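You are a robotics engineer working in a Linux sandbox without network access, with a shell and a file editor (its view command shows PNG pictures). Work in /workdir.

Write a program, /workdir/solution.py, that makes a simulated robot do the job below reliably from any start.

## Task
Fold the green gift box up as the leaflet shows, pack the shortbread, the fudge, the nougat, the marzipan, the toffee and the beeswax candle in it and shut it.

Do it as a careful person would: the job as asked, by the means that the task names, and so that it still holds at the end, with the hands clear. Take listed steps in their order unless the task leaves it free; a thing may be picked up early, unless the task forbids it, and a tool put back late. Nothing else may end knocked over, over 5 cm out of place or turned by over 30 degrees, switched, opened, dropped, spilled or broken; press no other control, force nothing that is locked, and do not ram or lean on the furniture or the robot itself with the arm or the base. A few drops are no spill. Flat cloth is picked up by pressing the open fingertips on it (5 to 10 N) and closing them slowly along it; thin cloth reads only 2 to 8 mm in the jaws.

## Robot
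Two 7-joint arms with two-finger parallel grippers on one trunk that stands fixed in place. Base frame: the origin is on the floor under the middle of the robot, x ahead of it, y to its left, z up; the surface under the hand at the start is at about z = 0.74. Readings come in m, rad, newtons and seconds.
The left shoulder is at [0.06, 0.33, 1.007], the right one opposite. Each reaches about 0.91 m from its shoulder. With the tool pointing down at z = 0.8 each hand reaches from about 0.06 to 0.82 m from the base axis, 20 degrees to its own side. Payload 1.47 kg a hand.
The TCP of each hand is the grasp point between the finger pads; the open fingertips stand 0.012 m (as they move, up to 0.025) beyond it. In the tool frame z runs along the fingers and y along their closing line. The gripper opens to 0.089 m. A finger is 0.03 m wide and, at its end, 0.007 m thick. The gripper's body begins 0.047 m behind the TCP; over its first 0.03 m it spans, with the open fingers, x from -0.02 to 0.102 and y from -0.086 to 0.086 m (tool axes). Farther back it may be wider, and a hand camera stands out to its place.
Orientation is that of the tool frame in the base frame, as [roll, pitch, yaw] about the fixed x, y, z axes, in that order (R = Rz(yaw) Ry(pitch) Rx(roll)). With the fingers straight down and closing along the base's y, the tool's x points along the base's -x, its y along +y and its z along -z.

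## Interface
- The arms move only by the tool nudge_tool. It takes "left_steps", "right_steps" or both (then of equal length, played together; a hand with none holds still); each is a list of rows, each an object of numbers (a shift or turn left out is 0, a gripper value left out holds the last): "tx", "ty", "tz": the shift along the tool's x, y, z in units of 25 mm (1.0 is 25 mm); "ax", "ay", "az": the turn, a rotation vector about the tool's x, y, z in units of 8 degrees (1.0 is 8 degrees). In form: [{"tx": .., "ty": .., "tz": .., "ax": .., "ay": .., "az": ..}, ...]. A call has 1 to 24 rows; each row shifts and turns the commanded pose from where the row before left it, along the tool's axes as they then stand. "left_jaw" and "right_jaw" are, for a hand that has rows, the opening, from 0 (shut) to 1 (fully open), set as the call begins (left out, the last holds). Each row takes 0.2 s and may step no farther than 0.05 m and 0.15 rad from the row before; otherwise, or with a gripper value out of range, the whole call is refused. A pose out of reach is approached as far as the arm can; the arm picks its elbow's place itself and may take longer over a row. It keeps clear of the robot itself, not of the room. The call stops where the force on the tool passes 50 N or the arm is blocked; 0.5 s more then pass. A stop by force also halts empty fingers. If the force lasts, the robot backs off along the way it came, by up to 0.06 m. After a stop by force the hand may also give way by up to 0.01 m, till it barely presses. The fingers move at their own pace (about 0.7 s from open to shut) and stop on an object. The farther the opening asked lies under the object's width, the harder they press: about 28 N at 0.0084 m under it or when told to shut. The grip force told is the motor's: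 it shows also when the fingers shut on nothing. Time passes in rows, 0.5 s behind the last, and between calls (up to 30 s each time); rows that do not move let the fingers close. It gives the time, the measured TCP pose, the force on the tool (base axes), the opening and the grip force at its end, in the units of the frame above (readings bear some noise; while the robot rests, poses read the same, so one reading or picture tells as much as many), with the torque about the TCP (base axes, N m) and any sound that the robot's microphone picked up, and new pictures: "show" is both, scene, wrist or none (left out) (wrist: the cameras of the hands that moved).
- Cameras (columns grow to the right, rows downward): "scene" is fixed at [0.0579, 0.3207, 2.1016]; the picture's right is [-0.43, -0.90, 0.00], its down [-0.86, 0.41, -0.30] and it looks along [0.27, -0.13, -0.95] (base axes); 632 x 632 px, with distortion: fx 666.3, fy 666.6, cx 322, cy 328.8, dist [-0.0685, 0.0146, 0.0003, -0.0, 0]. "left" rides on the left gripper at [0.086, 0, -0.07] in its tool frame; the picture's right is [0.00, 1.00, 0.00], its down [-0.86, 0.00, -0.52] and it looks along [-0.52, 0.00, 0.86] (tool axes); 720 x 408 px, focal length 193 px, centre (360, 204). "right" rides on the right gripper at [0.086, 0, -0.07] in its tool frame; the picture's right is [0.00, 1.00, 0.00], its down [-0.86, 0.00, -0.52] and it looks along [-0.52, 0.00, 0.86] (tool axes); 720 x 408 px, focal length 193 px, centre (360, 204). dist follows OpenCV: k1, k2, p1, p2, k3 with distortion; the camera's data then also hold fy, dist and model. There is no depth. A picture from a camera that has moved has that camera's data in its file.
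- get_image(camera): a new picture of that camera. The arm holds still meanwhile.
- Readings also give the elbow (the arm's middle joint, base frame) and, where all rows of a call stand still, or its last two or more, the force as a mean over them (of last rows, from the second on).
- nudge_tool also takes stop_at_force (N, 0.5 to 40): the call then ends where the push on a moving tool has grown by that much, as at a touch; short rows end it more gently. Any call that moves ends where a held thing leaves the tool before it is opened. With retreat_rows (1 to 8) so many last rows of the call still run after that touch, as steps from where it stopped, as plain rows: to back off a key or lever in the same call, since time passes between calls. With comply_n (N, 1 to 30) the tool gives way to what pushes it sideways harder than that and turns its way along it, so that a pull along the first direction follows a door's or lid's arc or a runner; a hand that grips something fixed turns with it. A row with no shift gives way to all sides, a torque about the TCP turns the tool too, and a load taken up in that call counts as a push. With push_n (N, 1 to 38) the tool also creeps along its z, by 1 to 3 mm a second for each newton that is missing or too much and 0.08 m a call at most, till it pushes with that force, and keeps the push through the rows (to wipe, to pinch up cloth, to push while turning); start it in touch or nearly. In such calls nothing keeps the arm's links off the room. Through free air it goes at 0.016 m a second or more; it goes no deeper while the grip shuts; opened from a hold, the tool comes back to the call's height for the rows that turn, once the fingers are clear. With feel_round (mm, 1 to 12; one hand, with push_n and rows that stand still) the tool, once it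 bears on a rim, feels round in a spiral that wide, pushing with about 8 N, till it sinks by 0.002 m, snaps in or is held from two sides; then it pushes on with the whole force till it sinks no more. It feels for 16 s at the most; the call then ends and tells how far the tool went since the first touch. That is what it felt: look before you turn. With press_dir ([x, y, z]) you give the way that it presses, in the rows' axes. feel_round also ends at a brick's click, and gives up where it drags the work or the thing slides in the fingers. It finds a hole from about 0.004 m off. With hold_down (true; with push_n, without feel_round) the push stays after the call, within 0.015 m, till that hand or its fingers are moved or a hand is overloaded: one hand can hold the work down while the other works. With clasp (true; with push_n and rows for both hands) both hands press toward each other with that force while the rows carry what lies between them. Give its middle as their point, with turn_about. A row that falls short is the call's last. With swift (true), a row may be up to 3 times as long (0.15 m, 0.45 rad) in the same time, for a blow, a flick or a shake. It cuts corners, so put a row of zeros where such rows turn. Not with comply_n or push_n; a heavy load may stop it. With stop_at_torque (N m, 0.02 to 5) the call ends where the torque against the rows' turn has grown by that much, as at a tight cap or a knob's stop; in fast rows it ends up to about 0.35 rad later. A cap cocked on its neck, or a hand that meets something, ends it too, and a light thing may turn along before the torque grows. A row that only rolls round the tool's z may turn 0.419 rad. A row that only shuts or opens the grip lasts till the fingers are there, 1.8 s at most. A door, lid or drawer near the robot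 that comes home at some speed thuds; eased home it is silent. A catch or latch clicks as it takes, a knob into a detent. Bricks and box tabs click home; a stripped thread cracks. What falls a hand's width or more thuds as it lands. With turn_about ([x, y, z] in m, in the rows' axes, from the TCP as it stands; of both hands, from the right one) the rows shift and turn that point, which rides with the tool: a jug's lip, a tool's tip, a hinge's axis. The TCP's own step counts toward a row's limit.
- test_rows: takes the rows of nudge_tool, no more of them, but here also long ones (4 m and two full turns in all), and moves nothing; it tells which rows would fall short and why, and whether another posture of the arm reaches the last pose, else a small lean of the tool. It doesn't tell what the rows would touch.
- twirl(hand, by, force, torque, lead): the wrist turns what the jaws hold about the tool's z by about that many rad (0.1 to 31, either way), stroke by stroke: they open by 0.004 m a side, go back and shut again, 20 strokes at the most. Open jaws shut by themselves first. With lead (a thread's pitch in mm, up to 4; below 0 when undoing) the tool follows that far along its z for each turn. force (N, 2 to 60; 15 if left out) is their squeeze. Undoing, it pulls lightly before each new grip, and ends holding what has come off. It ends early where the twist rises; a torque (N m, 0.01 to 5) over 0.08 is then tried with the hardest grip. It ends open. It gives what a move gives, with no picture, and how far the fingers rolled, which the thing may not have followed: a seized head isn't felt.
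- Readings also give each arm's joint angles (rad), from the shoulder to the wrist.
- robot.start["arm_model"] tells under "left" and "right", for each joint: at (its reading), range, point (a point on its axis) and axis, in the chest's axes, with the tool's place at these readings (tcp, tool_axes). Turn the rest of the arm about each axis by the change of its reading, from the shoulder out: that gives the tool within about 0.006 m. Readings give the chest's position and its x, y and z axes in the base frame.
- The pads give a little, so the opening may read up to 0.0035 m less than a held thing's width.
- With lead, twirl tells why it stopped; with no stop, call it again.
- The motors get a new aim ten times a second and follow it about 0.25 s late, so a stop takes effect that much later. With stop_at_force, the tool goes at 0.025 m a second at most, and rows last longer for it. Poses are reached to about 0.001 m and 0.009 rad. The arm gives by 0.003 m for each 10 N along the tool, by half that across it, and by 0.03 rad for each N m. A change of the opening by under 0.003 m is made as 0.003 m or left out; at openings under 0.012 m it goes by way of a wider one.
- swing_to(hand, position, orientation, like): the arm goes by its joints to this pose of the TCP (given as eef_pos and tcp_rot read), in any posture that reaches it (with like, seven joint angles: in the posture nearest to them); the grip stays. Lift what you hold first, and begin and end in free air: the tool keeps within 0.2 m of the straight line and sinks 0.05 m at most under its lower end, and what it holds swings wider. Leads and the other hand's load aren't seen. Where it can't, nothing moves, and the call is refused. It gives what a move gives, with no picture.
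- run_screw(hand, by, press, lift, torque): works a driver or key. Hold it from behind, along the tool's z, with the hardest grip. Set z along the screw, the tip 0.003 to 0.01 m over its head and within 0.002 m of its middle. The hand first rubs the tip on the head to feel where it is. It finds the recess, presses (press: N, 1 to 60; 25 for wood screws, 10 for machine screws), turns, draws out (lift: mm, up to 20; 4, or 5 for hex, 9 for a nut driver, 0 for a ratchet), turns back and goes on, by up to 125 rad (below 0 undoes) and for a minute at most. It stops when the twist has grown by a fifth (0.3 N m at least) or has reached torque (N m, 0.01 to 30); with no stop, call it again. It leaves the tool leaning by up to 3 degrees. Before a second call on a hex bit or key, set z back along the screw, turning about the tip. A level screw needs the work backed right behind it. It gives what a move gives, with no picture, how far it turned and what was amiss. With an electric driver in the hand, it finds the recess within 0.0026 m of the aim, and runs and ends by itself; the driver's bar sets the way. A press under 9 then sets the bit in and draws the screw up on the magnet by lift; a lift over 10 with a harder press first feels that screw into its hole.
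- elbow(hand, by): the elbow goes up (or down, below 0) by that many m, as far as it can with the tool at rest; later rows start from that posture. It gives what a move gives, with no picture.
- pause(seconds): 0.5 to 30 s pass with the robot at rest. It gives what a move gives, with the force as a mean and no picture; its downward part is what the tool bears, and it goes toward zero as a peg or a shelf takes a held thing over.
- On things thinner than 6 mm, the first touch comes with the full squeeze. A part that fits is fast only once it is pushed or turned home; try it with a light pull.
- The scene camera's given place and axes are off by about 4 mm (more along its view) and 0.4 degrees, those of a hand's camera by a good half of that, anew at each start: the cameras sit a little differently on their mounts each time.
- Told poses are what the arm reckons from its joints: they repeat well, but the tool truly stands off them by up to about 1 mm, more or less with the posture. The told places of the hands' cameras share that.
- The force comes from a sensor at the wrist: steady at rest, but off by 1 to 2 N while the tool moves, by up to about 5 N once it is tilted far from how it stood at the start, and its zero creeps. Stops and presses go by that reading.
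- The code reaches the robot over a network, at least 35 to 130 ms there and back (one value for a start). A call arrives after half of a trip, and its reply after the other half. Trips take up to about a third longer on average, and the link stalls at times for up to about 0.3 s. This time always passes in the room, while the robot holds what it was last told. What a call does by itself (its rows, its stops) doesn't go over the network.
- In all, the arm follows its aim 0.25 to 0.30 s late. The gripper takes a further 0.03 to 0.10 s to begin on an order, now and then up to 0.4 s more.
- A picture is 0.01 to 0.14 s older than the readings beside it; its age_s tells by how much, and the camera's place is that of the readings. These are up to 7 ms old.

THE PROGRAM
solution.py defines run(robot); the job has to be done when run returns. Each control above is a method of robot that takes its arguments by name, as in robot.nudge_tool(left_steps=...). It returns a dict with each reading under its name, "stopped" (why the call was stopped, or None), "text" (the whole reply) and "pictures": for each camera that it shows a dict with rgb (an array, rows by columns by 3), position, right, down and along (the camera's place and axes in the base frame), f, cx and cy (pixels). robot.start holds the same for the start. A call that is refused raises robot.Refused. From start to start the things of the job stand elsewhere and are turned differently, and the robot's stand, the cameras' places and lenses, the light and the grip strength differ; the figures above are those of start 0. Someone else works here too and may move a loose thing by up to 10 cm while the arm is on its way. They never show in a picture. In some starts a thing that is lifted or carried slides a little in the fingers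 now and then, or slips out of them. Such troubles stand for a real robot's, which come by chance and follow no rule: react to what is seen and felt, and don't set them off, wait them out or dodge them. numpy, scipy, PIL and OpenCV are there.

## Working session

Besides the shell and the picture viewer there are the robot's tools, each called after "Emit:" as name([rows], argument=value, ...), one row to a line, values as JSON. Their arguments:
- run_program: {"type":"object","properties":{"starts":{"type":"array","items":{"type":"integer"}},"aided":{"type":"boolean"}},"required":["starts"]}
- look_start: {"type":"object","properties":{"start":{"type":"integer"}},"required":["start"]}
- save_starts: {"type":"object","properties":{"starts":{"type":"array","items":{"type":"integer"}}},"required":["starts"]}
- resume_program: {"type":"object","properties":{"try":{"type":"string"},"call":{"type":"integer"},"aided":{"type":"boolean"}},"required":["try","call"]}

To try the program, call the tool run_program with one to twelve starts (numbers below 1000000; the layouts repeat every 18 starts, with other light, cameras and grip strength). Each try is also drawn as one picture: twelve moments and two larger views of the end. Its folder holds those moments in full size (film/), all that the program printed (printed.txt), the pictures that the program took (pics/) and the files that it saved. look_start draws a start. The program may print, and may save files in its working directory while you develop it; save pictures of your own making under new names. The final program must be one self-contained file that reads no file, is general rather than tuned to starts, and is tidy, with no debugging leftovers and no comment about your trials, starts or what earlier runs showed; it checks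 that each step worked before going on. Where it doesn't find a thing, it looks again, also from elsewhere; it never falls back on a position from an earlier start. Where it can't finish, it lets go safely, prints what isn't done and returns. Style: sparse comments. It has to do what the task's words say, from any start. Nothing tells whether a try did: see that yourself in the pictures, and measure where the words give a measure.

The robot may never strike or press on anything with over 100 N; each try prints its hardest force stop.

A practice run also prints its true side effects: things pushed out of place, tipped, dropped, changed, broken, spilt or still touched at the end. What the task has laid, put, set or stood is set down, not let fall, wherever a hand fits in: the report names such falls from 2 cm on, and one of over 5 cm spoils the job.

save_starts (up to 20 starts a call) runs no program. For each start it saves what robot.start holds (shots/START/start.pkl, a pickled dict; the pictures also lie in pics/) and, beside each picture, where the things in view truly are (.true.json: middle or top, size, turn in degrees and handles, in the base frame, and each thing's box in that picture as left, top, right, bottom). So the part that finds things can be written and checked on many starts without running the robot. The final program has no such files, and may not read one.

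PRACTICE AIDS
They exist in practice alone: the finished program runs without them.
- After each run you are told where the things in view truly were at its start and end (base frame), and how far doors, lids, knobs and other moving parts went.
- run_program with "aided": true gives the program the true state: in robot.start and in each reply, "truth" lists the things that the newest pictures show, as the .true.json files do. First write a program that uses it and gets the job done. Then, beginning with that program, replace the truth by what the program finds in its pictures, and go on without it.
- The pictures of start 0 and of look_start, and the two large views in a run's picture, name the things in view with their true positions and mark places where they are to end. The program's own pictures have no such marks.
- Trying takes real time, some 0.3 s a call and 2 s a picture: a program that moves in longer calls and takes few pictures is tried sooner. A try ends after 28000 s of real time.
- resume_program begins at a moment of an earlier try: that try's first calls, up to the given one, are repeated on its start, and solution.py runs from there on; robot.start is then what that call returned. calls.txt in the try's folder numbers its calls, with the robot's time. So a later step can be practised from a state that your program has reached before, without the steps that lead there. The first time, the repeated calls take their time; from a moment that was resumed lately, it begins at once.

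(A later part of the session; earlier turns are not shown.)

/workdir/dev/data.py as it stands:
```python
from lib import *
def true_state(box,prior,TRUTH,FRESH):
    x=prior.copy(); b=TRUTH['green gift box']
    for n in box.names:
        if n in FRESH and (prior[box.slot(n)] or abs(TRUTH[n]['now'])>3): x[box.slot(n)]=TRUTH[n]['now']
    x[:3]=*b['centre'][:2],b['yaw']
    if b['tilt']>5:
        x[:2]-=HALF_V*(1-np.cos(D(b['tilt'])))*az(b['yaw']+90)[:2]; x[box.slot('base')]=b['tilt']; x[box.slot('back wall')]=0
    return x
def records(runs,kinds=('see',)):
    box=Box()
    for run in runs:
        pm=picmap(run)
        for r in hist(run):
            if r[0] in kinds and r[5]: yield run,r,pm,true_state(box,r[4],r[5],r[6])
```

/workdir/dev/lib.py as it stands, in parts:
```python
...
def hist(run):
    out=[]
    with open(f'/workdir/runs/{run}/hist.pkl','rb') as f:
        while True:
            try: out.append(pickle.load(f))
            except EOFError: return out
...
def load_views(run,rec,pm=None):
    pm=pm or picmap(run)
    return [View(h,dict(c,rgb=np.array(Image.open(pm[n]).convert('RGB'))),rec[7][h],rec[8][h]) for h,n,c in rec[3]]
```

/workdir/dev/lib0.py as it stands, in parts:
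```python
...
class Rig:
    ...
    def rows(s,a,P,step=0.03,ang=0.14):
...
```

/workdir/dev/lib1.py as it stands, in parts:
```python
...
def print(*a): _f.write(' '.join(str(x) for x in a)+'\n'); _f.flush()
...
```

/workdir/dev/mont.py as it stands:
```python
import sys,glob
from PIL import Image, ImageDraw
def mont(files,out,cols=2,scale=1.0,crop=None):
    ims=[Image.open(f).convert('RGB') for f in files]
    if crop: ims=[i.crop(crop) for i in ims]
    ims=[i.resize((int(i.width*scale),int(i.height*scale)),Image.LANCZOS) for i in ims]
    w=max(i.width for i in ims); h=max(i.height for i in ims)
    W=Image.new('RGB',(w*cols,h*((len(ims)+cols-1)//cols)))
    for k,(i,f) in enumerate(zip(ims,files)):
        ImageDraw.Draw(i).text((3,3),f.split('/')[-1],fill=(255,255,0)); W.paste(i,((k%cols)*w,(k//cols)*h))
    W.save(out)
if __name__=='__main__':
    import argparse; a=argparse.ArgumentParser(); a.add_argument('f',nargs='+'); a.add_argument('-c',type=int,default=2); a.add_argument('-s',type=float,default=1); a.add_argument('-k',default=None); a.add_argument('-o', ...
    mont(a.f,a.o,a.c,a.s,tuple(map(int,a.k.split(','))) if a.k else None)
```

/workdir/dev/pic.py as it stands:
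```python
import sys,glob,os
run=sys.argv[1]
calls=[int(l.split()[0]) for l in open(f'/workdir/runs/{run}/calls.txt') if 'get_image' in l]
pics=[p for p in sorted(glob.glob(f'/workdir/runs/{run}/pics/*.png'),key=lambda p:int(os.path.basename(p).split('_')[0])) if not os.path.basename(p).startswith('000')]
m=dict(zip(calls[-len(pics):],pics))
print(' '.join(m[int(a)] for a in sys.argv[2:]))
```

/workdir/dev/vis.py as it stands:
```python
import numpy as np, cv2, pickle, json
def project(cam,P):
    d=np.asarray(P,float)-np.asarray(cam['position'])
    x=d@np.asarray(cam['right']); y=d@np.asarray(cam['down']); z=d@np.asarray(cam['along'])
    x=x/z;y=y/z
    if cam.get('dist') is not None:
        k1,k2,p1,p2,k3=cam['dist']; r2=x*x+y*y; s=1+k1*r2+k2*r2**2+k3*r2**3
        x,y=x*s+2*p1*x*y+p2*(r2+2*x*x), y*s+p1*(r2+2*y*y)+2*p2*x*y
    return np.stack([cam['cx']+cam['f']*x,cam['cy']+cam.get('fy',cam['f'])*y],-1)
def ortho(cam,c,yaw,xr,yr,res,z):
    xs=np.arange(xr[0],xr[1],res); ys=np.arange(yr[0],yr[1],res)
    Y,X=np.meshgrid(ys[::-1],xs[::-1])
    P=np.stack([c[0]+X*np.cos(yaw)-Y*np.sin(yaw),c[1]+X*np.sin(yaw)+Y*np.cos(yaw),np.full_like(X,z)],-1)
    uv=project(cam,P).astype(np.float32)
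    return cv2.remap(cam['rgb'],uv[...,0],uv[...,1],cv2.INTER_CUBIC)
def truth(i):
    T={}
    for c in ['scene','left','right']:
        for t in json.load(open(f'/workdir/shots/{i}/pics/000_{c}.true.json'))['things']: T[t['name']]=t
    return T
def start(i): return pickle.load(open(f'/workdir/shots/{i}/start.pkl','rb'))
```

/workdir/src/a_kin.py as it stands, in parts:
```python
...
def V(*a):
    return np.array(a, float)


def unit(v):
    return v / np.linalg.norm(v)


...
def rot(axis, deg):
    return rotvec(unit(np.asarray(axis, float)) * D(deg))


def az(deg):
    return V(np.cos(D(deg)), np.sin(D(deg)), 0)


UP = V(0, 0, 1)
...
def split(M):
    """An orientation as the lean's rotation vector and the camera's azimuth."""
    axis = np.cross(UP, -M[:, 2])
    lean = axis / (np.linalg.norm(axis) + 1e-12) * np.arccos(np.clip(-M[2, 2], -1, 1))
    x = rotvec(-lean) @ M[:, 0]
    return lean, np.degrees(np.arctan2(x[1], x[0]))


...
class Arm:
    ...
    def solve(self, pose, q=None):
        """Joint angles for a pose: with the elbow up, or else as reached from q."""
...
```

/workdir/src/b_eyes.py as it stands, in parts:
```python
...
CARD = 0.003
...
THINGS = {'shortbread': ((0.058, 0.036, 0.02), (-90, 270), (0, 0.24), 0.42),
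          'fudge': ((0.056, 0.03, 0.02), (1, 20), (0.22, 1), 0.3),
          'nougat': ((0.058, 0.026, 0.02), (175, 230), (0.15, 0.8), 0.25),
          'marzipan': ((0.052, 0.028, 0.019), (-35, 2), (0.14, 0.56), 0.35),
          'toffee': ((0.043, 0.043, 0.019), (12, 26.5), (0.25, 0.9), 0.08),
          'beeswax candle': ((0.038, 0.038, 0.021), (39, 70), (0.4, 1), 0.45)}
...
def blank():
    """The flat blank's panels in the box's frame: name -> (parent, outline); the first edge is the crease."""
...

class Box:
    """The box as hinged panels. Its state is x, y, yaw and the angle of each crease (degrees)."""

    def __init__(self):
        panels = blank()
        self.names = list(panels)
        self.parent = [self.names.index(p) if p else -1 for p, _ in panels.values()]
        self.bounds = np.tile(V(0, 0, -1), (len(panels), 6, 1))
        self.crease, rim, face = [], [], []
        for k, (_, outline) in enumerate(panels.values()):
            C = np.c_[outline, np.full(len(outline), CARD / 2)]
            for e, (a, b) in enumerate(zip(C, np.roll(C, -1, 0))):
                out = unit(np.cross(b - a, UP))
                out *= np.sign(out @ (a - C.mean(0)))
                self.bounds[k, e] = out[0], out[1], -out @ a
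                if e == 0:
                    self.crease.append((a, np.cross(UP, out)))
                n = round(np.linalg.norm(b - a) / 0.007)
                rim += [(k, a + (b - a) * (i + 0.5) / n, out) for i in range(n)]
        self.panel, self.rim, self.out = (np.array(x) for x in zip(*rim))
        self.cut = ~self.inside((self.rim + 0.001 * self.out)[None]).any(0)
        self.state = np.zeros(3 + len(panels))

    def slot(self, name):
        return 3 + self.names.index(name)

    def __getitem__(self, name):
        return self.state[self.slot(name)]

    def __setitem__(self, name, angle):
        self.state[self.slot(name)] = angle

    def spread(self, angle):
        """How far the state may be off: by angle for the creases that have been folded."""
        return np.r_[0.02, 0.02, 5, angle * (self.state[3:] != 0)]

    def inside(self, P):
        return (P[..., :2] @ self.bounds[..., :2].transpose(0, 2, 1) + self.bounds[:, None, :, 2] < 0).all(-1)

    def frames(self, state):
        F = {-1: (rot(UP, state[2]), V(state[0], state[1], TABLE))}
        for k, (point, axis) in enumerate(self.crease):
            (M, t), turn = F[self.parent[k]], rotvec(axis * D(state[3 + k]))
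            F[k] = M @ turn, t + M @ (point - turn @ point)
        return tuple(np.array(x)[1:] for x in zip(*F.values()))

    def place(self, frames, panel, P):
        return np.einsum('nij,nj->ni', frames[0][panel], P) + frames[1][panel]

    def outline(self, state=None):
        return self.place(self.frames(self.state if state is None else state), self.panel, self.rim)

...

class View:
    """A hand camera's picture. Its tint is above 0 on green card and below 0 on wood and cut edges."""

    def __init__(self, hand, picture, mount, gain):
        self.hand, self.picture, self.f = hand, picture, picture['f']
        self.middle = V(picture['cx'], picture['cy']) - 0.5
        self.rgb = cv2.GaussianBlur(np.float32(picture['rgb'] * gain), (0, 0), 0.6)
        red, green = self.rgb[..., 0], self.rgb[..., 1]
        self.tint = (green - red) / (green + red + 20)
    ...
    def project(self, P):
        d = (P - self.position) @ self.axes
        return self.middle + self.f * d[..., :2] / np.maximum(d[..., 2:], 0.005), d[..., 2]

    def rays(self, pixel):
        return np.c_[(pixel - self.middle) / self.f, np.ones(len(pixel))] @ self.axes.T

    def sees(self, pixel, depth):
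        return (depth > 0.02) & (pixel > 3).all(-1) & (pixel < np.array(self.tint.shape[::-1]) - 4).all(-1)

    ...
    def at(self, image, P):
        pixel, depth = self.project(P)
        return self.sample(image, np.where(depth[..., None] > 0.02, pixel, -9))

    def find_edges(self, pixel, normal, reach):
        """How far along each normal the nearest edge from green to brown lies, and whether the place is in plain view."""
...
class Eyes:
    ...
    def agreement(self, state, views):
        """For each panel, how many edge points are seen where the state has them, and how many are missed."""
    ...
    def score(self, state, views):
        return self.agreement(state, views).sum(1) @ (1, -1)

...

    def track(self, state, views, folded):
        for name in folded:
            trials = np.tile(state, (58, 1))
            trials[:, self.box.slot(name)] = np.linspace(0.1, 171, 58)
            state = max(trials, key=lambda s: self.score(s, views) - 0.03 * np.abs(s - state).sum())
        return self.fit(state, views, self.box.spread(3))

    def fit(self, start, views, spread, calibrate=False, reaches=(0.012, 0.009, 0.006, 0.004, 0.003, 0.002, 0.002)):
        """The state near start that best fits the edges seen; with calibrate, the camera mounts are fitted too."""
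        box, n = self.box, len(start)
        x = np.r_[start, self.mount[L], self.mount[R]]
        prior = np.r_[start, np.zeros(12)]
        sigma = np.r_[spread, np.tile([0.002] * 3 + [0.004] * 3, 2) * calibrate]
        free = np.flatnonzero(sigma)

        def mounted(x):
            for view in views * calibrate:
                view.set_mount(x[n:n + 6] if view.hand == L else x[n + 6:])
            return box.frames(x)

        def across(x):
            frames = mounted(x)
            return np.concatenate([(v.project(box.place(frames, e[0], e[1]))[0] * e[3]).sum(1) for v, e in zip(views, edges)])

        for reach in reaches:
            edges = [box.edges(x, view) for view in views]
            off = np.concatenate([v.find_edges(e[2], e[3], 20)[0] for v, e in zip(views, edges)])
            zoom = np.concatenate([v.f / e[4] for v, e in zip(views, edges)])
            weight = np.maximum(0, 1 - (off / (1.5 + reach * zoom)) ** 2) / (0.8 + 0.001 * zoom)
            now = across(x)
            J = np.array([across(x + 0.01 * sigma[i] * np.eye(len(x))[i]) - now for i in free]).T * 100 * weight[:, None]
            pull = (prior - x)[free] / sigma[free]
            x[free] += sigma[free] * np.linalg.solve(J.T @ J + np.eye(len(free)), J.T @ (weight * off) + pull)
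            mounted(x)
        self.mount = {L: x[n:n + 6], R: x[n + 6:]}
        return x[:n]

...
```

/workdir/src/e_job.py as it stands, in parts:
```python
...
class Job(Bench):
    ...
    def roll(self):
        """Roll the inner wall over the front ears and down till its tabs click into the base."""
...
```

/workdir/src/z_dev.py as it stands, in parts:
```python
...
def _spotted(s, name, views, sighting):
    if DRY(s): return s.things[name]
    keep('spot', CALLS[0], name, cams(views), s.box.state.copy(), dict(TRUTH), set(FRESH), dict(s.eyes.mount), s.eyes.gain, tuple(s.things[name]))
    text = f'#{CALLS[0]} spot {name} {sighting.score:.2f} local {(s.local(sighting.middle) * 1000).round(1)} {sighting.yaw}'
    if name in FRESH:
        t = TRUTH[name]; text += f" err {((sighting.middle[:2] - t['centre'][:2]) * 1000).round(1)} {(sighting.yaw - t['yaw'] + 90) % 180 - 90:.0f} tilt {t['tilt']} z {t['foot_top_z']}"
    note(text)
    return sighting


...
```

View /workdir/pics/m.png

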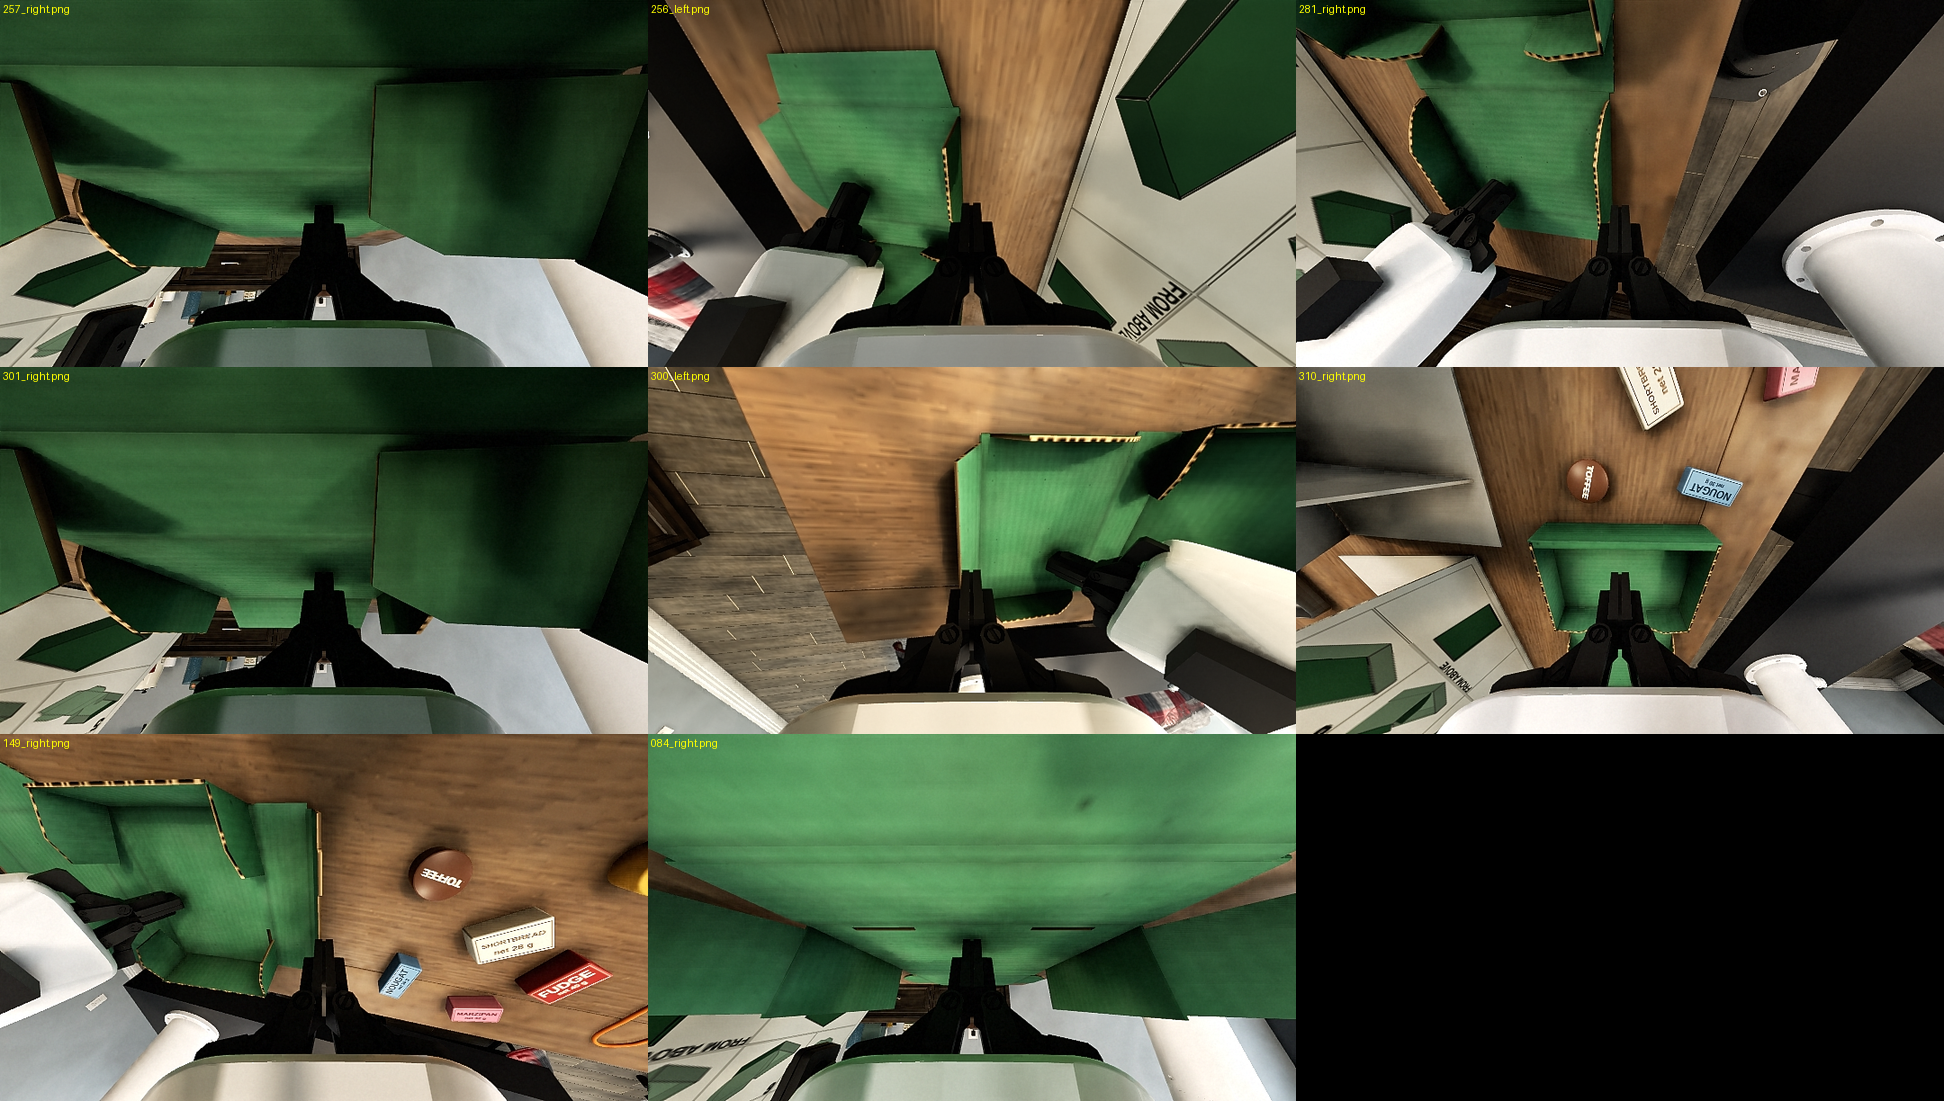

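```bash
cd /workdir; cp -r src /tmp/src_038; python - <<'EOF'
import re
p='/workdir/src/b_eyes.py'; s=open(p).read()
a=s.index("class Box:"); b=s.index("    def slot(self, name):")
s=s[:a]+'''class Box:
    """The box as hinged panels. Its state is x, y, yaw and the angle of each crease (degrees)."""

    def __init__(self):
        panels = blank()
        self.names = list(panels)
        self.parent = [self.names.index(p) if p else -1 for p, _ in panels.values()]
        self.faces = np.tile(V([0, 0, 1, -CARD], [0, 0, -1, 0]), (len(panels), 4, 1))
        self.crease, rim = [], []
        for k, (_, outline) in enumerate(panels.values()):
            C = np.c_[outline, np.full(len(outline), CARD / 2)]
            for e, (a, b) in enumerate(zip(C, np.roll(C, -1, 0))):
                out = unit(np.cross(b - a, UP))
                out *= np.sign(out @ (a - C.mean(0)))
                self.faces[k, e] = *out, -out @ a
                if e == 0:
                    self.crease.append((a, np.cross(UP, out)))
                n = round(np.linalg.norm(b - a) / 0.007)
                rim += [(k, e, a + (b - a) * (i + 0.5) / n + z * UP, out) for i in range(n) for z in (-CARD / 2, CARD / 2)]
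        self.panel, side, self.rim, self.out = (np.array(x) for x in zip(*rim))
        joined = (self.faces @ np.c_[self.rim + 0.001 * self.out, np.ones(len(side))].T < 1e-9).all(1).any(0)
        votes = np.zeros(self.faces.shape[:2])
        np.add.at(votes, (self.panel, side), joined - 0.5)
        self.green = votes >= 0
        self.state = np.zeros(3 + len(panels))

'''+s[b:]
a=s.index("    def inside(self, P):"); b=s.index("    def frames(self, state):")
s=s[:a]+s[b:]
a=s.index("    def outline(self, state=None):"); b=s.index("class View:")
s=s[:a]+'''    def outline(self):
        return self.place(self.frames(self.state), self.panel[1::2], self.rim[1::2])

    def cast(self, frames, view, pixel):
        """Whether these pixels show green card, and the depth at which they meet the box."""
        M, t = frames
        normals = self.faces[..., :3] @ M.transpose(0, 2, 1)
        above = np.einsum('kej,kj->ke', normals, view.position - t) + self.faces[..., 3]
        slope = np.float32(normals) @ np.float32(view.rays(pixel).T) + 1e-12
        far = np.float32(-above[..., None]) / slope
        entry = np.where(slope < 0, far, 0)
        depth = entry.max(1)
        depth[(depth <= 0) | (depth > np.where(slope > 0, far, 9).min(1))] = 9
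        k, i = depth.argmin(0), np.arange(len(pixel))
        return self.green[k, entry[k, :, i].argmax(1)] & (depth[k, i] < 9), depth[k, i]

    def edges(self, state, view):
        """The rim points that should show as an edge from green to brown: panel, place, pixel, normal, depth."""
        frames = self.frames(state)
        pixel, depth = view.project(self.place(frames, self.panel, self.rim))
        along = view.project(self.place(frames, self.panel, self.rim + 0.001 * np.cross(self.out, UP)))[0] - pixel
        normal = along[:, ::-1] * (1, -1) / (np.linalg.norm(along, axis=1)[:, None] + 1e-9)
        i = np.flatnonzero(view.sees(pixel, depth))
        (a, near), (b, far) = (self.cast(frames, view, pixel[i] + s * normal[i]) for s in (-0.1, 0.1))
        normal[i[b]] *= -1
        i = i[(a != b) & (np.abs(np.minimum(near, far) - depth[i]) < 0.003)]
        i = i[self.cast(frames, view, pixel[i] - 2.2 * normal[i])[0] & ~self.cast(frames, view, pixel[i] + 2 * normal[i])[0]]
        return self.panel[i], self.rim[i], pixel[i], normal[i], depth[i]


'''+s[b:]
a=s.index("    def track(self, state, views, folded):"); b=s.index("    def fit(self, start")
s=s[:a]+'''    def track(self, state, views, folded):
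        """Fit a state to the views; the folded creases may stand at any angle that card can rest at."""
        state = self.fit(state, views, self.box.spread(4))
        for name in folded:
            trials = np.tile(state, (52, 1))
            trials[1:, self.box.slot(name)] = np.linspace(-45 if 'ear' in name else 0.1, 107, 51)
            best = max(trials, key=lambda s: self.score(s, views) - min(0.4 * np.abs(s - state).sum(), 8))
            if (best != state).any():
                state = self.fit(best, views, self.box.spread(3))
        return state

'''+s[b:]
open(p,'w').write(s)
EOF
cat > dev/tsee.py <<'EOF'
import sys; sys.path.insert(0,'/workdir/dev')
from data import *
import time
def short(n): return n if ' ' not in n else ''.join(w[0] for w in n.split()) + ('g' if 'wing' in n else '')
def one(run):
    out=[]; E=Eyes(start(0)); box=E.box
    for _,r,pm,x in records([run]):
        if r[2]=='survey' or r[1]>LIM.get(run,999): continue
        views=load_views(run,r,pm); E.mount=r[7]; prior=r[4].copy()
        for n in r[2]:
            if 'side' in n and len(r[2])==1:
                for e in(' front ear',' back ear'): prior[box.slot(n.split()[0]+e)]=-37
        box.state=prior; t=time.time(); st=E.track(prior,views,r[2]); e=st-x; ag=E.agreement(st,views).sum(1)
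        ang=' '.join(f'{short(n)}={x[i]:.0f}({e[i]:+.0f})' for n in box.names for i in [box.slot(n)] if abs(e[i])>4.5 and (n in r[6] or n=='base'))
        out.append((run,r[1],r[2],ag,e[:3]*(1000,1000,1),ang,time.time()-t))
    return out
LIM={'038_start8':150,'038_start1':140,'038_start7':165,'038_start12':165}
if __name__=='__main__':
    from multiprocessing import Pool
    runs=sys.argv[1:] or [f'038_start{i}' for i in(13,3,1,7,8,12)]
    with Pool(2) as p: R_=sum(p.map(one,runs,1),[])
    for r in R_:
        if np.abs(r[4][:2]).max()>2.2 or abs(r[4][2])>.8 or r[5] or r[3][0]<3*r[3][1]: print(r[0][4:],r[1],r[2],r[3].round(),r[4].round(1),r[5])
    e=np.array([r[4] for r in R_]); print(len(e),'rms',np.sqrt((np.clip(e,-5,5)**2).mean(0)),'t',np.mean([r[6] for r in R_]),'ratio',np.median([r[3][1]/r[3][0] for r in R_]))
EOF
export OMP_NUM_THREADS=1; time python dev/tsee.py
```

```text
start13 38 () [270.  67.] [1.3 2.5 0.4] 
start13 66 ('far side',) [216.  34.] [-1.5 -0.5  0.1] ffe=-35(-6)
start13 69 () [214.  40.] [-1.  -2.7  0. ] 
start13 74 ('far side', 'far back ear') [167.  34.] [-0.6 -1.7  0.2] nfe=-39(-5) fbe=83(-5)
start13 86 ('near side', 'near back ear') [183.  13.] [-0.5 -2.7 -0.1] 
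start13 175 () [245.   9.] [ 0.6 -0.2 -0.3] fbe=83(-6)
start13 182 () [231.  16.] [ 1.  -0.5 -0. ] fbe=83(-7)
start13 200 ('base',) [171.   8.] [-0.  -1.  -0.1] fw=89(-6)
start13 271 ('back wall',) [208.  20.] [ 2.2  1.4 -0.1] fw=89(-5)
start13 281 () [81. 67.] [ 0.4  0.5 -0.3] bw=16(+28)
start13 328 () [208.  23.] [ 2.3  0.5 -0.1] 
start13 367 () [131.  44.] [ 0.8  0.3 -0.7] 
start3 74 ('far side', 'far back ear') [206.  24.] [-1.6 -0.8 -0.3] fbe=86(-5)
start3 88 ('near side', 'near back ear') [190.  14.] [-1.3 -2.3 -0.3] 
start3 200 ('base',) [171.  12.] [-1.5 -0.4 -0.3] wt=85(-5) iw=94(+7)
start3 250 () [243.  10.] [ 0.1 -2.7 -0. ] 
start3 264 ('tuck',) [130.  21.] [ 0.1 -2.7  0.2] 
start3 273 ('back wall',) [195.  48.] [0.1 1.2 0. ] fw=89(-5)
start3 284 () [75. 48.] [2.  1.4 0.1] bw=16(+18)
start1 70 ('far side',) [225.  33.] [-0.9 -0.2 -0.2] ffe=-32(-10)
start1 78 ('far side', 'far back ear') [169.  33.] [ 0.1 -2.1 -0.3] fbe=87(-6)
start1 91 ('near side', 'near back ear') [182.  16.] [-0.4 -3.  -0.3] 
start7 43 ('near side',) [ 78. 117.] [-21.4  -1.9  -1.2] ns=40(+24) nfe=0(-37) nbe=0(-36)
start7 97 () [311.  31.] [-1.1 -2.7 -0.2] 
start7 104 ('far side', 'far back ear') [171.  22.] [-0.9 -1.9 -0.1] fbe=83(-5)
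start7 109 () [257.  22.] [-1.  -2.6 -0.2] 
start7 116 ('near side', 'near back ear') [187.  13.] [-1.4 -2.5 -0.5] 
start7 119 () [203.  16.] [-1.3 -1.6 -0.4] nbe=82(-5)
start7 152 ('inner wall',) [167.  22.] [ 0.7 -1.6  0.1] nbe=82(-5)
start7 155 () [179.  25.] [ 1.1 -2.2  0.2] nbe=82(-5)
start8 33 ('near side',) [204.  20.] [ 0.9  1.3 -0.3] nfe=-8(-29) nbe=-8(-29)
start8 72 ('far side',) [191.  24.] [-0.6 -0.9 -0.1] ns=80(+5) ffe=-32(-10)
start8 75 () [176.  34.] [ 0.1 -1.9 -0.3] ns=80(+5)
start8 80 ('far side', 'far back ear') [160.  26.] [ 0.8 -2.5  0.2] nfe=-8(-5) fbe=86(-8)
start8 104 () [201.  43.] [-0.8 -0.   0.1] fbe=86(-5)
start8 109 ('far side', 'far front ear') [152.  42.] [-0.8  0.1 -0. ] ffe=80(+5)
start8 112 () [136.  27.] [-0.  -0.5  0.3] fbe=86(-6)
start8 133 ('inner wall',) [ 82. 113.] [  5.5 -31.8  -0.3] iw=1(+62)
start8 149 ('inner wall',) [160.  19.] [ 0.9  0.6 -0.2] wt=62(-58) iw=4(+60)
start12 70 ('far side',) [228.  22.] [-0.6 -0.7 -0.1] ffe=-33(-7)
start12 78 ('far side', 'far back ear') [173.  29.] [-0.2 -2.1 -0.1] ffe=-33(-5) fbe=86(-5)
start12 81 () [192.  35.] [ 0.5 -2.3  0. ] 
start12 147 ('front wall', 'inner wall') [171.  60.] [ 0.2 -0.1  0.1] fw=52(+21) wt=14(-8) iw=47(-16)
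150 rms [1.083 1.284 0.281] t 0.18110353469848633 ratio 0.12457619925134675
real	0m17.239s
user	0m31.660s
sys	0m0.279s
```

```bash
cd /workdir; sed -n 12,42p runs/038_start7/log.txt | cut -c1-170; cat > dev/tgeo.py <<'EOF'
import sys; sys.path.insert(0,'/workdir/dev')
from data import *
import lib
from tsee import LIM
# residual offsets of each panel edge (along its outward normal and along z), with pose fitted per record
E=Eyes(start(0)); box=E.box; rows=[]; recs=0
keys={}
def col(k): return keys.setdefault(k,len(keys))
for run,r,pm,x in records([f'038_start{i}' for i in(13,3,1,7,8,12)]):
    if r[1]>LIM.get(run,999) or r[1] in(43,133): continue
    views=load_views(run,r,pm); E.mount=r[7]; box.state=x
    sp=np.r_[.001,.001,.4,[0.3 if n in r[6] else 2*(box[n]!=0) for n in box.names]]
    st=E.fit(x,views,sp,reaches=(0.005,0.004,0.004)); F=box.frames(st)
    for v in views:
        panel,loc,px,n,d=box.edges(st,v)
        if not len(px): continue
        off,_=v.find_edges(px,n,12); zoom=v.f/d; ok=np.abs(off)<1.5+0.004*zoom
        P=box.place(F,panel,loc)
        G=np.stack([((v.project(P+1e-4*e)[0]-px)*n).sum(1)*10 for e in np.eye(3)],1)
        for i in np.flatnonzero(ok):
            k=panel[i]; w=1/(0.8+0.001*zoom[i]); row={}
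            row[col((run,r[1],'x'))]=G[i,0]; row[col((run,r[1],'y'))]=G[i,1]
            while k>=0:
                p=box.parent[k]; Mp=F[0][p] if p>=0 else rot(UP,st[2]); nm=box.names[k].replace('near ','').replace('far ','')
                out=np.cross(box.crease[k][1],UP); dM=Mp-F[0][k]
                row[col((nm,'hinge out'))]=G[i]@dM@out; row[col((nm,'hinge z'))]=G[i]@dM@UP; k=p
            row[col(('bias','px'))]=1
            rows.append((row,off[i],w))
from scipy.sparse import lil_matrix
A=lil_matrix((len(rows),len(keys))); b=np.zeros(len(rows))
for i,(row,o,w) in enumerate(rows):
    for j,g in row.items(): A[i,j]=g*w
    b[i]=o*w
A=A.tocsr(); H=(A.T@A).toarray()+np.diag([30 if len(k)==3 else 5 for k in keys]); x=np.linalg.solve(H,A.T@b); sd=np.sqrt(np.diag(np.linalg.inv(H)))
print(len(b),b.std(),(b-A@x).std())
for k,j in sorted((k,j) for k,j in keys.items() if len(k)==2): print(k,round(x[j],2),round(sd[j],2))
EOF
export OMP_NUM_THREADS=1; time python dev/tgeo.py
```

```text
STEP folding the near side ('near side',)
arrange right score 1.00 cost 0.02 0.19 moves 2 hold (0.045, 0.02, 0.003) 90.0 [-33.   0.   0.]
#17 see () t=36.2 agree=[157.  42.] d=[ 0.7  0.4 -0. ] err [-0.5 -1.4  0.4] 
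#19 hold t=39.4 l p=[44.7 19.9  2.4] F=[-1.2 -0.3 33.9]  
#21 in t=42.1 r p=[-143.7   -5.1   -0.6] F=[-2.4  1.1 -0.4]  
#22 in t=43.4 r p=[-142.4   -5.1   -0.2] F=[-12.   -0.3  -0.5]  
#23 a42 t=45.0 r p=[-128.5   -5.3   30.2] F=[-11.7   0.4   4.6]  
#24 a72 t=46.8 r p=[-103.8   -7.9   38. ] F=[-3.3 -0.3  1.9]  
#27 in t=51.8 r p=[-139.1   -5.4   16. ] F=[-0.   0.2 -0.5]  
#28 in t=53.0 r p=[-136.9   -5.1   15.1] F=[-11.5  -5.1   7.6]  
#29 a42 t=54.7 r p=[-117.3   -5.8   25.7] F=[-3.   0.   0.7]  
#32 in t=60.0 r p=[-139.7   -4.8   16.6] F=[ 0.  -0.3 -0.1]  
#33 in t=61.2 r p=[-136.3   -4.2   15.5] F=[-10.9  -5.2   6.8]  
   stopped: stopped in row 5 (left hand): the force on the tool passed its limit at 50 N (the readings are from after the stop); the commanded pose is now the mea
#34 a42 t=63.5 r p=[-122.2   -4.2   22.1] F=[ 0.2 -0.3 -0.4]  
#37 over t=69.9 r p=[-81.6  -5.5  23.3] F=[-2.1  0.  -1. ]  
#39 squash t=72.7 r p=[-51.9  -4.7  13.3] F=[-3.  -0.5  0.8]  ns=73
#43 see ('near side',) t=78.5 agree=[108.  75.] d=[44.   4.3  5.8] err [-21.5  -2.1  -0.8] ns=40(+89)
   VISION OVERRULED
arrange right score 1.00 cost 0.02 0.19 moves 2 hold (0.045, 0.02, 0.003) 90.0 [-33.   0.   0.]
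#48 see () t=84.5 agree=[169.  10.] d=[-0.4  0.  -0.6] err [-0.4  0.   0.4] ns=40
#50 hold t=87.6 l p=[45.5 19.1  2.5] F=[-1.4 -0.2 32.3]  
#52 over t=92.0 r p=[-82.9  -4.6  25.6] F=[-3.2 -1.2  2.9]  
#54 squash t=94.8 r p=[-62.2  -2.1  20.2] F=[-17.5  -6.8  15.6]  nbe=-49 nfe=-49 ns=153
#58 see ('near side',) t=100.6 agree=[143.  28.] d=[ 0.9  0.2 -0. ] err [-0.6 -0.8  0.4] ns=88(+76) nfe=-37(+37) nbe=-37(+37)
berth [0.419 0.171 4.417] [-0.05  0.    0.  ]
arrange right score 1.00 cost 0.00 0 moves 1 90.0
resync [-2.1  0.3  0.4] [-0.003  0.003  0.008]
#63 see () t=106.6 agree=[193.  44.] d=[ 0.8  0.8 -0. ] err [0.2 0.  0.4] ns=88 nfe=-37 nbe=-37
#65 pinch t=109.8 r p=[-96.2  -0.3  28.1] F=[ 0.1 -0.3 -0.1]  
#70 see () t=114.7 agree=[192.  20.] d=[-0.2  0.4  0. ] err [-1.  -0.6  0.4] ns=89 nfe=-37 nbe=-37
36628 0.5999499132433784 0.5838665516942282
('back ear', 'hinge out') -0.54 0.03
('back ear', 'hinge z') -0.19 0.06
('back wall', 'hinge out') -0.34 0.25
('back wall', 'hinge z') -0.45 0.28
('base', 'hinge out') -0.02 0.12
('base', 'hinge z') 0.19 0.15
('bias', 'px') 0.07 0.01
('front ear', 'hinge out') 0.55 0.06
('front ear', 'hinge z') 0.32 0.09
('front wall', 'hinge out') 0.49 0.09
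('front wall', 'hinge z') 0.27 0.1
('inner wall', 'hinge out') 0.06 0.17
('inner wall', 'hinge z') -0.27 0.25
('lid', 'hinge out') -0.21 0.36
('lid', 'hinge z') 0.26 0.41
('side', 'hinge out') -0.01 0.02
('side', 'hinge z') -0.1 0.01
('tuck', 'hinge out') -0.62 0.21
('tuck', 'hinge z') 0.34 0.28
('wall top', 'hinge out') 0.3 0.2
('wall top', 'hinge z') 0.05 0.28
('wing', 'hinge out') 0.32 0.05
('wing', 'hinge z') 0.14 0.04
real	0m12.463s
user	0m12.358s
sys	0m0.196s
```

```bash
cd /workdir; python - <<'EOF'
import sys; sys.path.insert(0,'/workdir/dev')
from lib import *
for i in (13,3,1,7,8,12):
    out=[]
    for r in hist(f'038_start{i}'):
        if r[0]=='call' and r[3].get('push_n',0)>10:
            l,rr=(np.linalg.norm(r[4][h+'_ft_force']) for h in(L,R)); out.append(f"{r[1]}:{max(l,rr):.0f}/{min(l,rr):.0f}"+('!' if r[4]['stopped'] else ''))
    print(i,' '.join(out[:24]))
for r in hist('038_start7'):
    if r[0]=='call' and 32<=r[1]<=35: print(r[1],{k:v for k,v in r[4].items() if k.startswith('left') and 'elbow' not in k},r[4]['clock'],r[4]['stopped'])
EOF
grep -B1 -A2 "row 5 (left" runs/038_start7/log.txt | cut -c1-400
```

```text
13 21:29/16 22:31/15 23:30/18 55:34/12 56:35/13 57:34/16 113:33/15 114:33/14 115:33/14 211:32/13 212:32/14 213:32/15 233:33/15 234:33/17 235:32/17 254:33/14 255:32/12 256:32/17
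3 22:33/13 23:32/13 24:32/15 55:32/12 56:33/13 57:32/15 114:31/14 115:36/15 116:36/14 210:30/13 211:30/14 212:30/14 233:31/14 234:31/15 235:32/17 255:30/14 256:30/13 257:30/15
1 22:30/13 23:29/15 24:30/16 54:33/11 55:33/0 59:34/13 60:35/14 61:35/16 118:30/13 119:31/15 120:31/13
7 22:33/12 23:31/13 24:31/4 28:31/15 29:31/3 33:31/14 34:1/0! 81:34/11 82:35/14 83:34/15 143:32/16 144:32/14 145:32/11
8 22:32/13 23:32/13 24:32/15 56:33/11 57:33/0 61:34/12 62:35/14 63:35/17 115:32/13 116:3/1! 120:4/3 121:2/0 125:3/2 126:2/0 140:33/13 141:34/14 142:34/5 155:34/3 156:35/3 160:34/5 161:35/2 165:34/5 166:34/1 179:34/3
12 22:31/12 23:30/1 27:29/11 28:29/16 29:29/20 59:32/11 60:34/13 61:32/16 114:32/15 115:33/15 116:32/14
32 {'left_eef_pos': [0.4007, 0.1846, 0.7708], 'left_tcp_rot': [3.135, 0.572, 1.54], 'left_ft_force': [1.7, -0.9, 31.3], 'left_torque': [0.0, -0.16, 0.07], 'left_gripper_width': 0.0, 'left_finger_force': 21.9, 'left_joint angles': [0.405, 0.129, -0.209, 2.601, 1.154, 0.653, 0.714]} 60.0 None
33 {'left_eef_pos': [0.4007, 0.1846, 0.7708], 'left_tcp_rot': [3.135, 0.572, 1.54], 'left_ft_force': [2.2, -0.8, 30.5], 'left_torque': [-0.01, -0.15, 0.04], 'left_gripper_width': 0.0, 'left_finger_force': 21.5, 'left_joint angles': [0.405, 0.129, -0.209, 2.601, 1.154, 0.653, 0.712]} 61.2 None
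34 {'left_eef_pos': [0.401, 0.185, 0.7716], 'left_tcp_rot': [3.133, 0.572, 1.54], 'left_ft_force': [0.0, -0.1, 1.0], 'left_torque': [-0.02, -0.07, 0.05], 'left_gripper_width': 0.0, 'left_finger_force': 18.5, 'left_joint angles': [0.403, 0.124, -0.209, 2.602, 1.152, 0.651, 0.714]} 63.5 stopped in row 5 (left hand): the force on the tool passed its limit at 50 N (the readings are from after the stop); the commanded pose is now the measured one
35 {'left_eef_pos': [0.4011, 0.185, 0.7714], 'left_tcp_rot': [3.133, 0.572, 1.54], 'left_ft_force': [-1.3, 0.0, 3.1], 'left_torque': [0.0, -0.08, 0.06], 'left_gripper_width': 0.0, 'left_finger_force': 22.1, 'left_joint angles': [0.403, 0.126, -0.209, 2.601, 1.152, 0.653, 0.714]} 65.5 None
#33 in t=61.2 r p=[-136.3   -4.2   15.5] F=[-10.9  -5.2   6.8]  
   stopped: stopped in row 5 (left hand): the force on the tool passed its limit at 50 N (the readings are from after the stop); the commanded pose is now the mea
#34 a42 t=63.5 r p=[-122.2   -4.2   22.1] F=[ 0.2 -0.3 -0.4]  
#37 over t=69.9 r p=[-81.6  -5.5  23.3] F=[-2.1  0.  -1. ]  
```

```bash
cd /workdir; for s in 1 8; do grep -E "^#(5[3-9]|6[0-3]) (in|a)" runs/038_start$s/log.txt | cut -c1-100; echo; done; grep -E "^#(2[0-9]) (in|a)" runs/038_start12/log.txt | cut -c1-100; for s in 3 7 12; do grep -E "^#[0-9]+ in .* l p=\[14" runs/038_start$s/log.txt | cut -c1-100; done
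```

```text
#53 in t=89.7 l p=[144.2   5.4   0.8] F=[4.1 0.3 0. ]  
#54 in t=90.9 l p=[140.6   6.5   4.2] F=[10.5  0.7 -0.2]  
#55 a42 t=92.5 l p=[111.2   5.4  22.1] F=[0.2 0.7 0.2]  
#58 in t=97.0 l p=[141.    6.    3.1] F=[ 3.2 -0.6  0.6]  
#59 in t=98.2 l p=[139.4   6.4   6.5] F=[12.4 -0.7 -0.2]  
#60 a42 t=99.8 l p=[126.3   7.8  31.7] F=[13.3  0.3  4.8]  
#61 a72 t=101.0 l p=[106.9   7.1  45.5] F=[ 9.   0.1 13. ]  

#55 in t=111.9 l p=[144.2   5.1   0.7] F=[ 2.1  0.7 -0.4]  
#56 in t=113.1 l p=[140.8   5.9   4.5] F=[11.1  0.5 -0.8]  
#57 a42 t=114.7 l p=[107.8   5.4  20.9] F=[-0.1 -0.1 -0.3]  
#60 in t=119.1 l p=[141.1   5.3   2.9] F=[ 2.2 -0.5  0.1]  
#61 in t=120.3 l p=[138.1   6.4   5.8] F=[11.1 -1.2 -0.9]  
#62 a42 t=121.9 l p=[125.8   8.1  31. ] F=[12.5  0.1  4.1]  
#63 a72 t=123.1 l p=[107.5   7.5  45.9] F=[ 9.6  0.7 13. ]  

#21 in t=40.6 r p=[-144.5   -5.9    0.6] F=[-1.7 -0.3  2.4]  
#22 in t=41.7 r p=[-143.2   -5.7    0.4] F=[-11.9  -2.3   2.1]  
#23 a42 t=43.3 r p=[-114.4   -7.5   25.6] F=[-0.7  0.1  0.2]  
#26 in t=48.0 r p=[-144.6   -4.6    3.4] F=[-2.  -0.1  3.4]  
#27 in t=49.1 r p=[-139.4   -4.9    2.9] F=[-10.1  -3.8   4. ]  
#28 a42 t=50.7 r p=[-130.9   -5.    27.2] F=[-15.8  -1.4   4.1]  
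#29 a72 t=51.9 r p=[-107.8   -4.8   47.2] F=[-11.1  -4.3  17. ]  
#54 in t=91.8 l p=[144.2   4.7   0.3] F=[ 3.6  0.3 -0.6]  
#55 in t=93.0 l p=[142.1   5.4   4.6] F=[11.4  0.7 -0.5]  
#58 in t=93.5 l p=[144.9   4.6   1.5] F=[ 5.3 -0.9 -0.4]  
#59 in t=94.7 l p=[141.4   6.    4.1] F=[10.8  0.  -0.2]  
```

```bash
cd /workdir; grep -h "spot" runs/038_start3/log.txt | cut -c1-100 | awk '{printf "%s %s %s %s; ", $1,$3,$4,$5}'; python dev/mont.py $(python dev/pic.py 038_start3 365 352) $(python dev/pic.py 038_start13 363 350) -c 2 -s 1.2
```

```text
#276 shortbread 0.86 local; #278 shortbread 0.83 local; #289 shortbread 0.90 local; #291 fudge 0.84 local; #293 fudge 0.87 local; #304 fudge 0.86 local; #306 nougat 0.85 local; #308 nougat 0.87 local; #320 nougat 0.88 local; #322 marzipan 0.86 local; #324 marzipan 0.88 local; #335 marzipan 0.77 local; #337 toffee 0.89 local; #339 toffee 0.84 local; #350 toffee 0.71 local; #352 beeswax candle 0.78; #354 beeswax candle 0.67; #365 beeswax candle 0.38; #365 beeswax candle 0.38; 
```

View /workdir/pics/m.png

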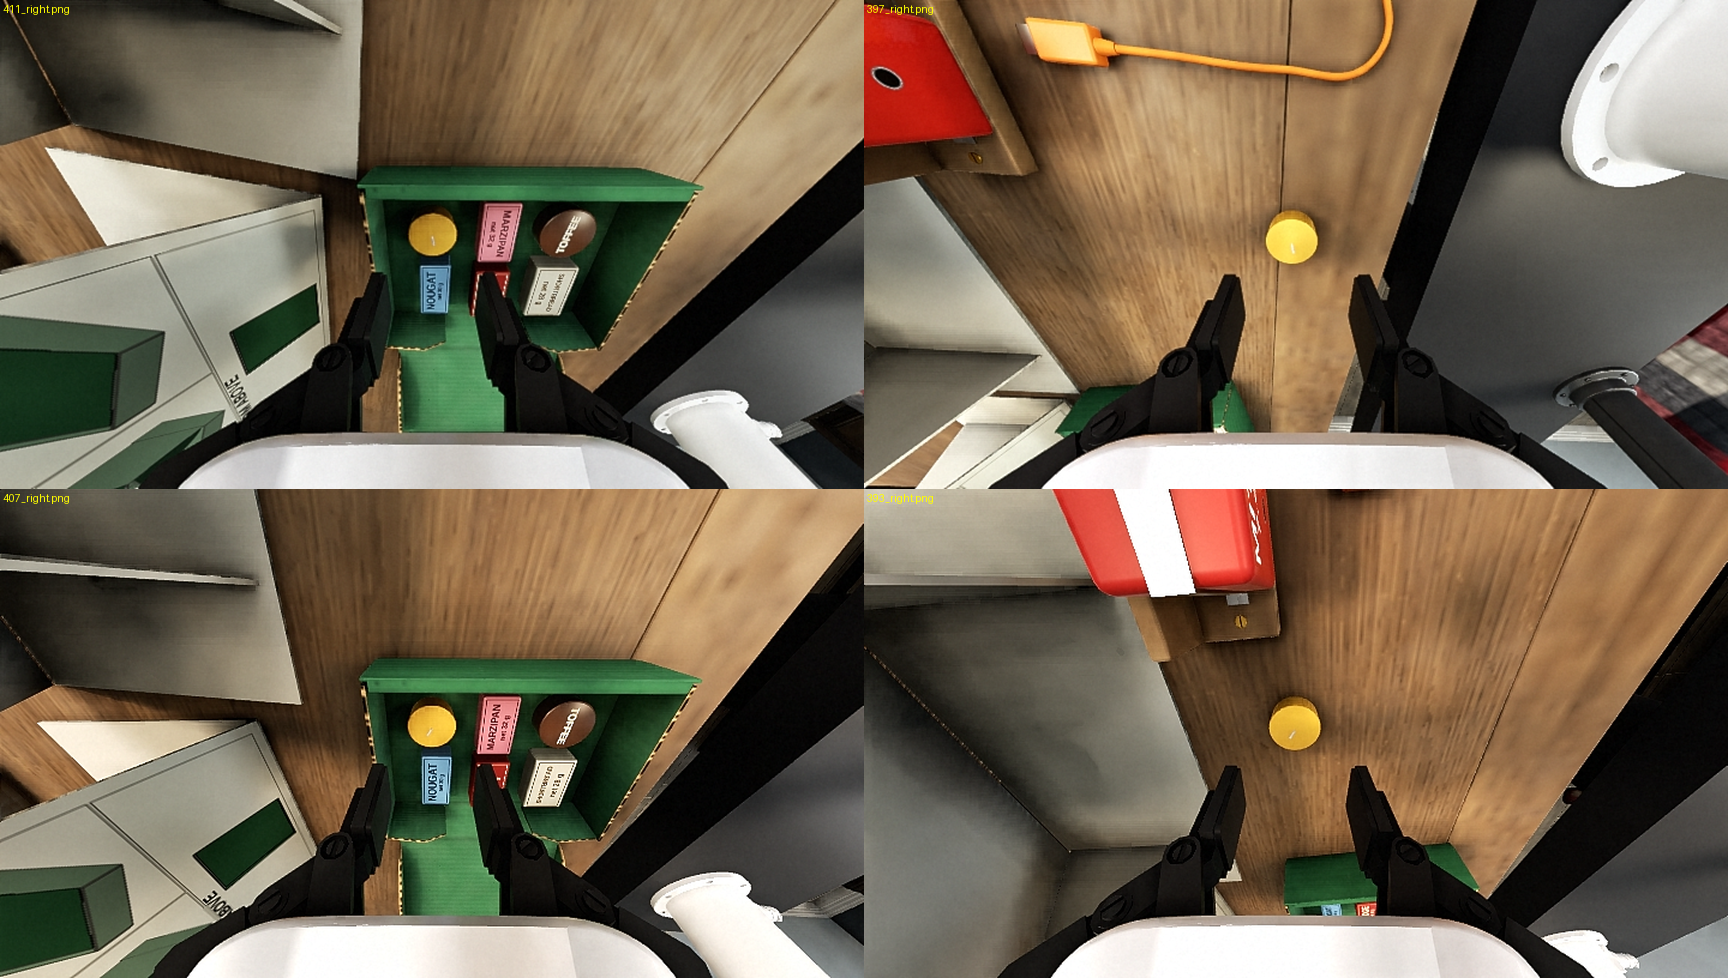

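```bash
cd /workdir; cat > dev/tcol.py <<'EOF'
import sys; sys.path.insert(0,'/workdir/dev')
from data import *
import matplotlib; matplotlib.use('Agg'); import matplotlib.pyplot as plt
S={n:[] for n in list(THINGS)+['wood']}
def add(v,T,fresh):
    for n,((l,w,h),*_) in THINGS.items():
        if n not in fresh: continue
        t=T[n]; c=V(*t['centre'][:2],t['foot_top_z'][0])
        if c[2]>.745: continue
        for k,nm in((-0.003,n),(0.012,'wood')):
            pts=[V(a*(l/2+k),b*(w/2+k),0) for a in(-1,1) for b in(-1,1)] if l>w else [(l/2+k)*az(a) for a in range(0,360,30)]
            P=np.array([c+rot(UP,t['yaw'])@p+z*UP for p in pts for z in(0.002,h)]); px,d=v.project(P)
            if not v.sees(px,d).all() or d.max()>.33 or px[:,1].max()>225: continue
            m=np.zeros(v.tint.shape,np.uint8); hull=cv2.convexHull(np.int32(px))
            if nm==n: cv2.fillConvexPoly(m,hull,1)
            elif c[2]<.742: cv2.polylines(m,[hull],True,1)
            X=np.c_[(v.hue-v.cast*(v.hue>15))[m>0],v.saturation[m>0],v.value[m>0]]
            if len(X): S[nm].append(X[np.random.randint(len(X),size=40)])
for run,r,pm,x in records([f'038_start{i}' for i in(13,3,1,7,8,12)],('see','spot')):
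    for v in load_views(run,r,pm):
        if v.hand==R: add(v,r[5],r[6])
for i in range(18):
    st=start(i); E=Eyes(st); T=truth(i)
    for v in E.views(st): add(v,T,set(T))
fig,ax=plt.subplots(1,3,figsize=(19,7))
for n,c in(('wood','gray'),('beeswax candle','gold'),('toffee','saddlebrown'),('fudge','red'),('marzipan','magenta')):
    X=np.vstack(S[n]); X=X[np.random.randint(len(X),size=5000)]+np.random.randn(5000,3)*(0.15,0.002,0.002)
    for a,(i,j) in zip(ax,((0,1),(0,2),(2,1))): a.plot(X[:,i],X[:,j],'.',color=c,ms=1.5)
ax[0].set_xlim(-30,65); ax[1].set_xlim(-30,65); [a.grid() for a in ax]; plt.tight_layout(); plt.savefig('pics/m.png',dpi=90)
EOF
python dev/tcol.py
```

```text
Traceback (most recent call last):
  File "/workdir/dev/tcol.py", line 3, in <module>
    import matplotlib; matplotlib.use('Agg'); import matplotlib.pyplot as plt
    ^^^^^^^^^^^^^^^^^
ModuleNotFoundError: No module named 'matplotlib'
```

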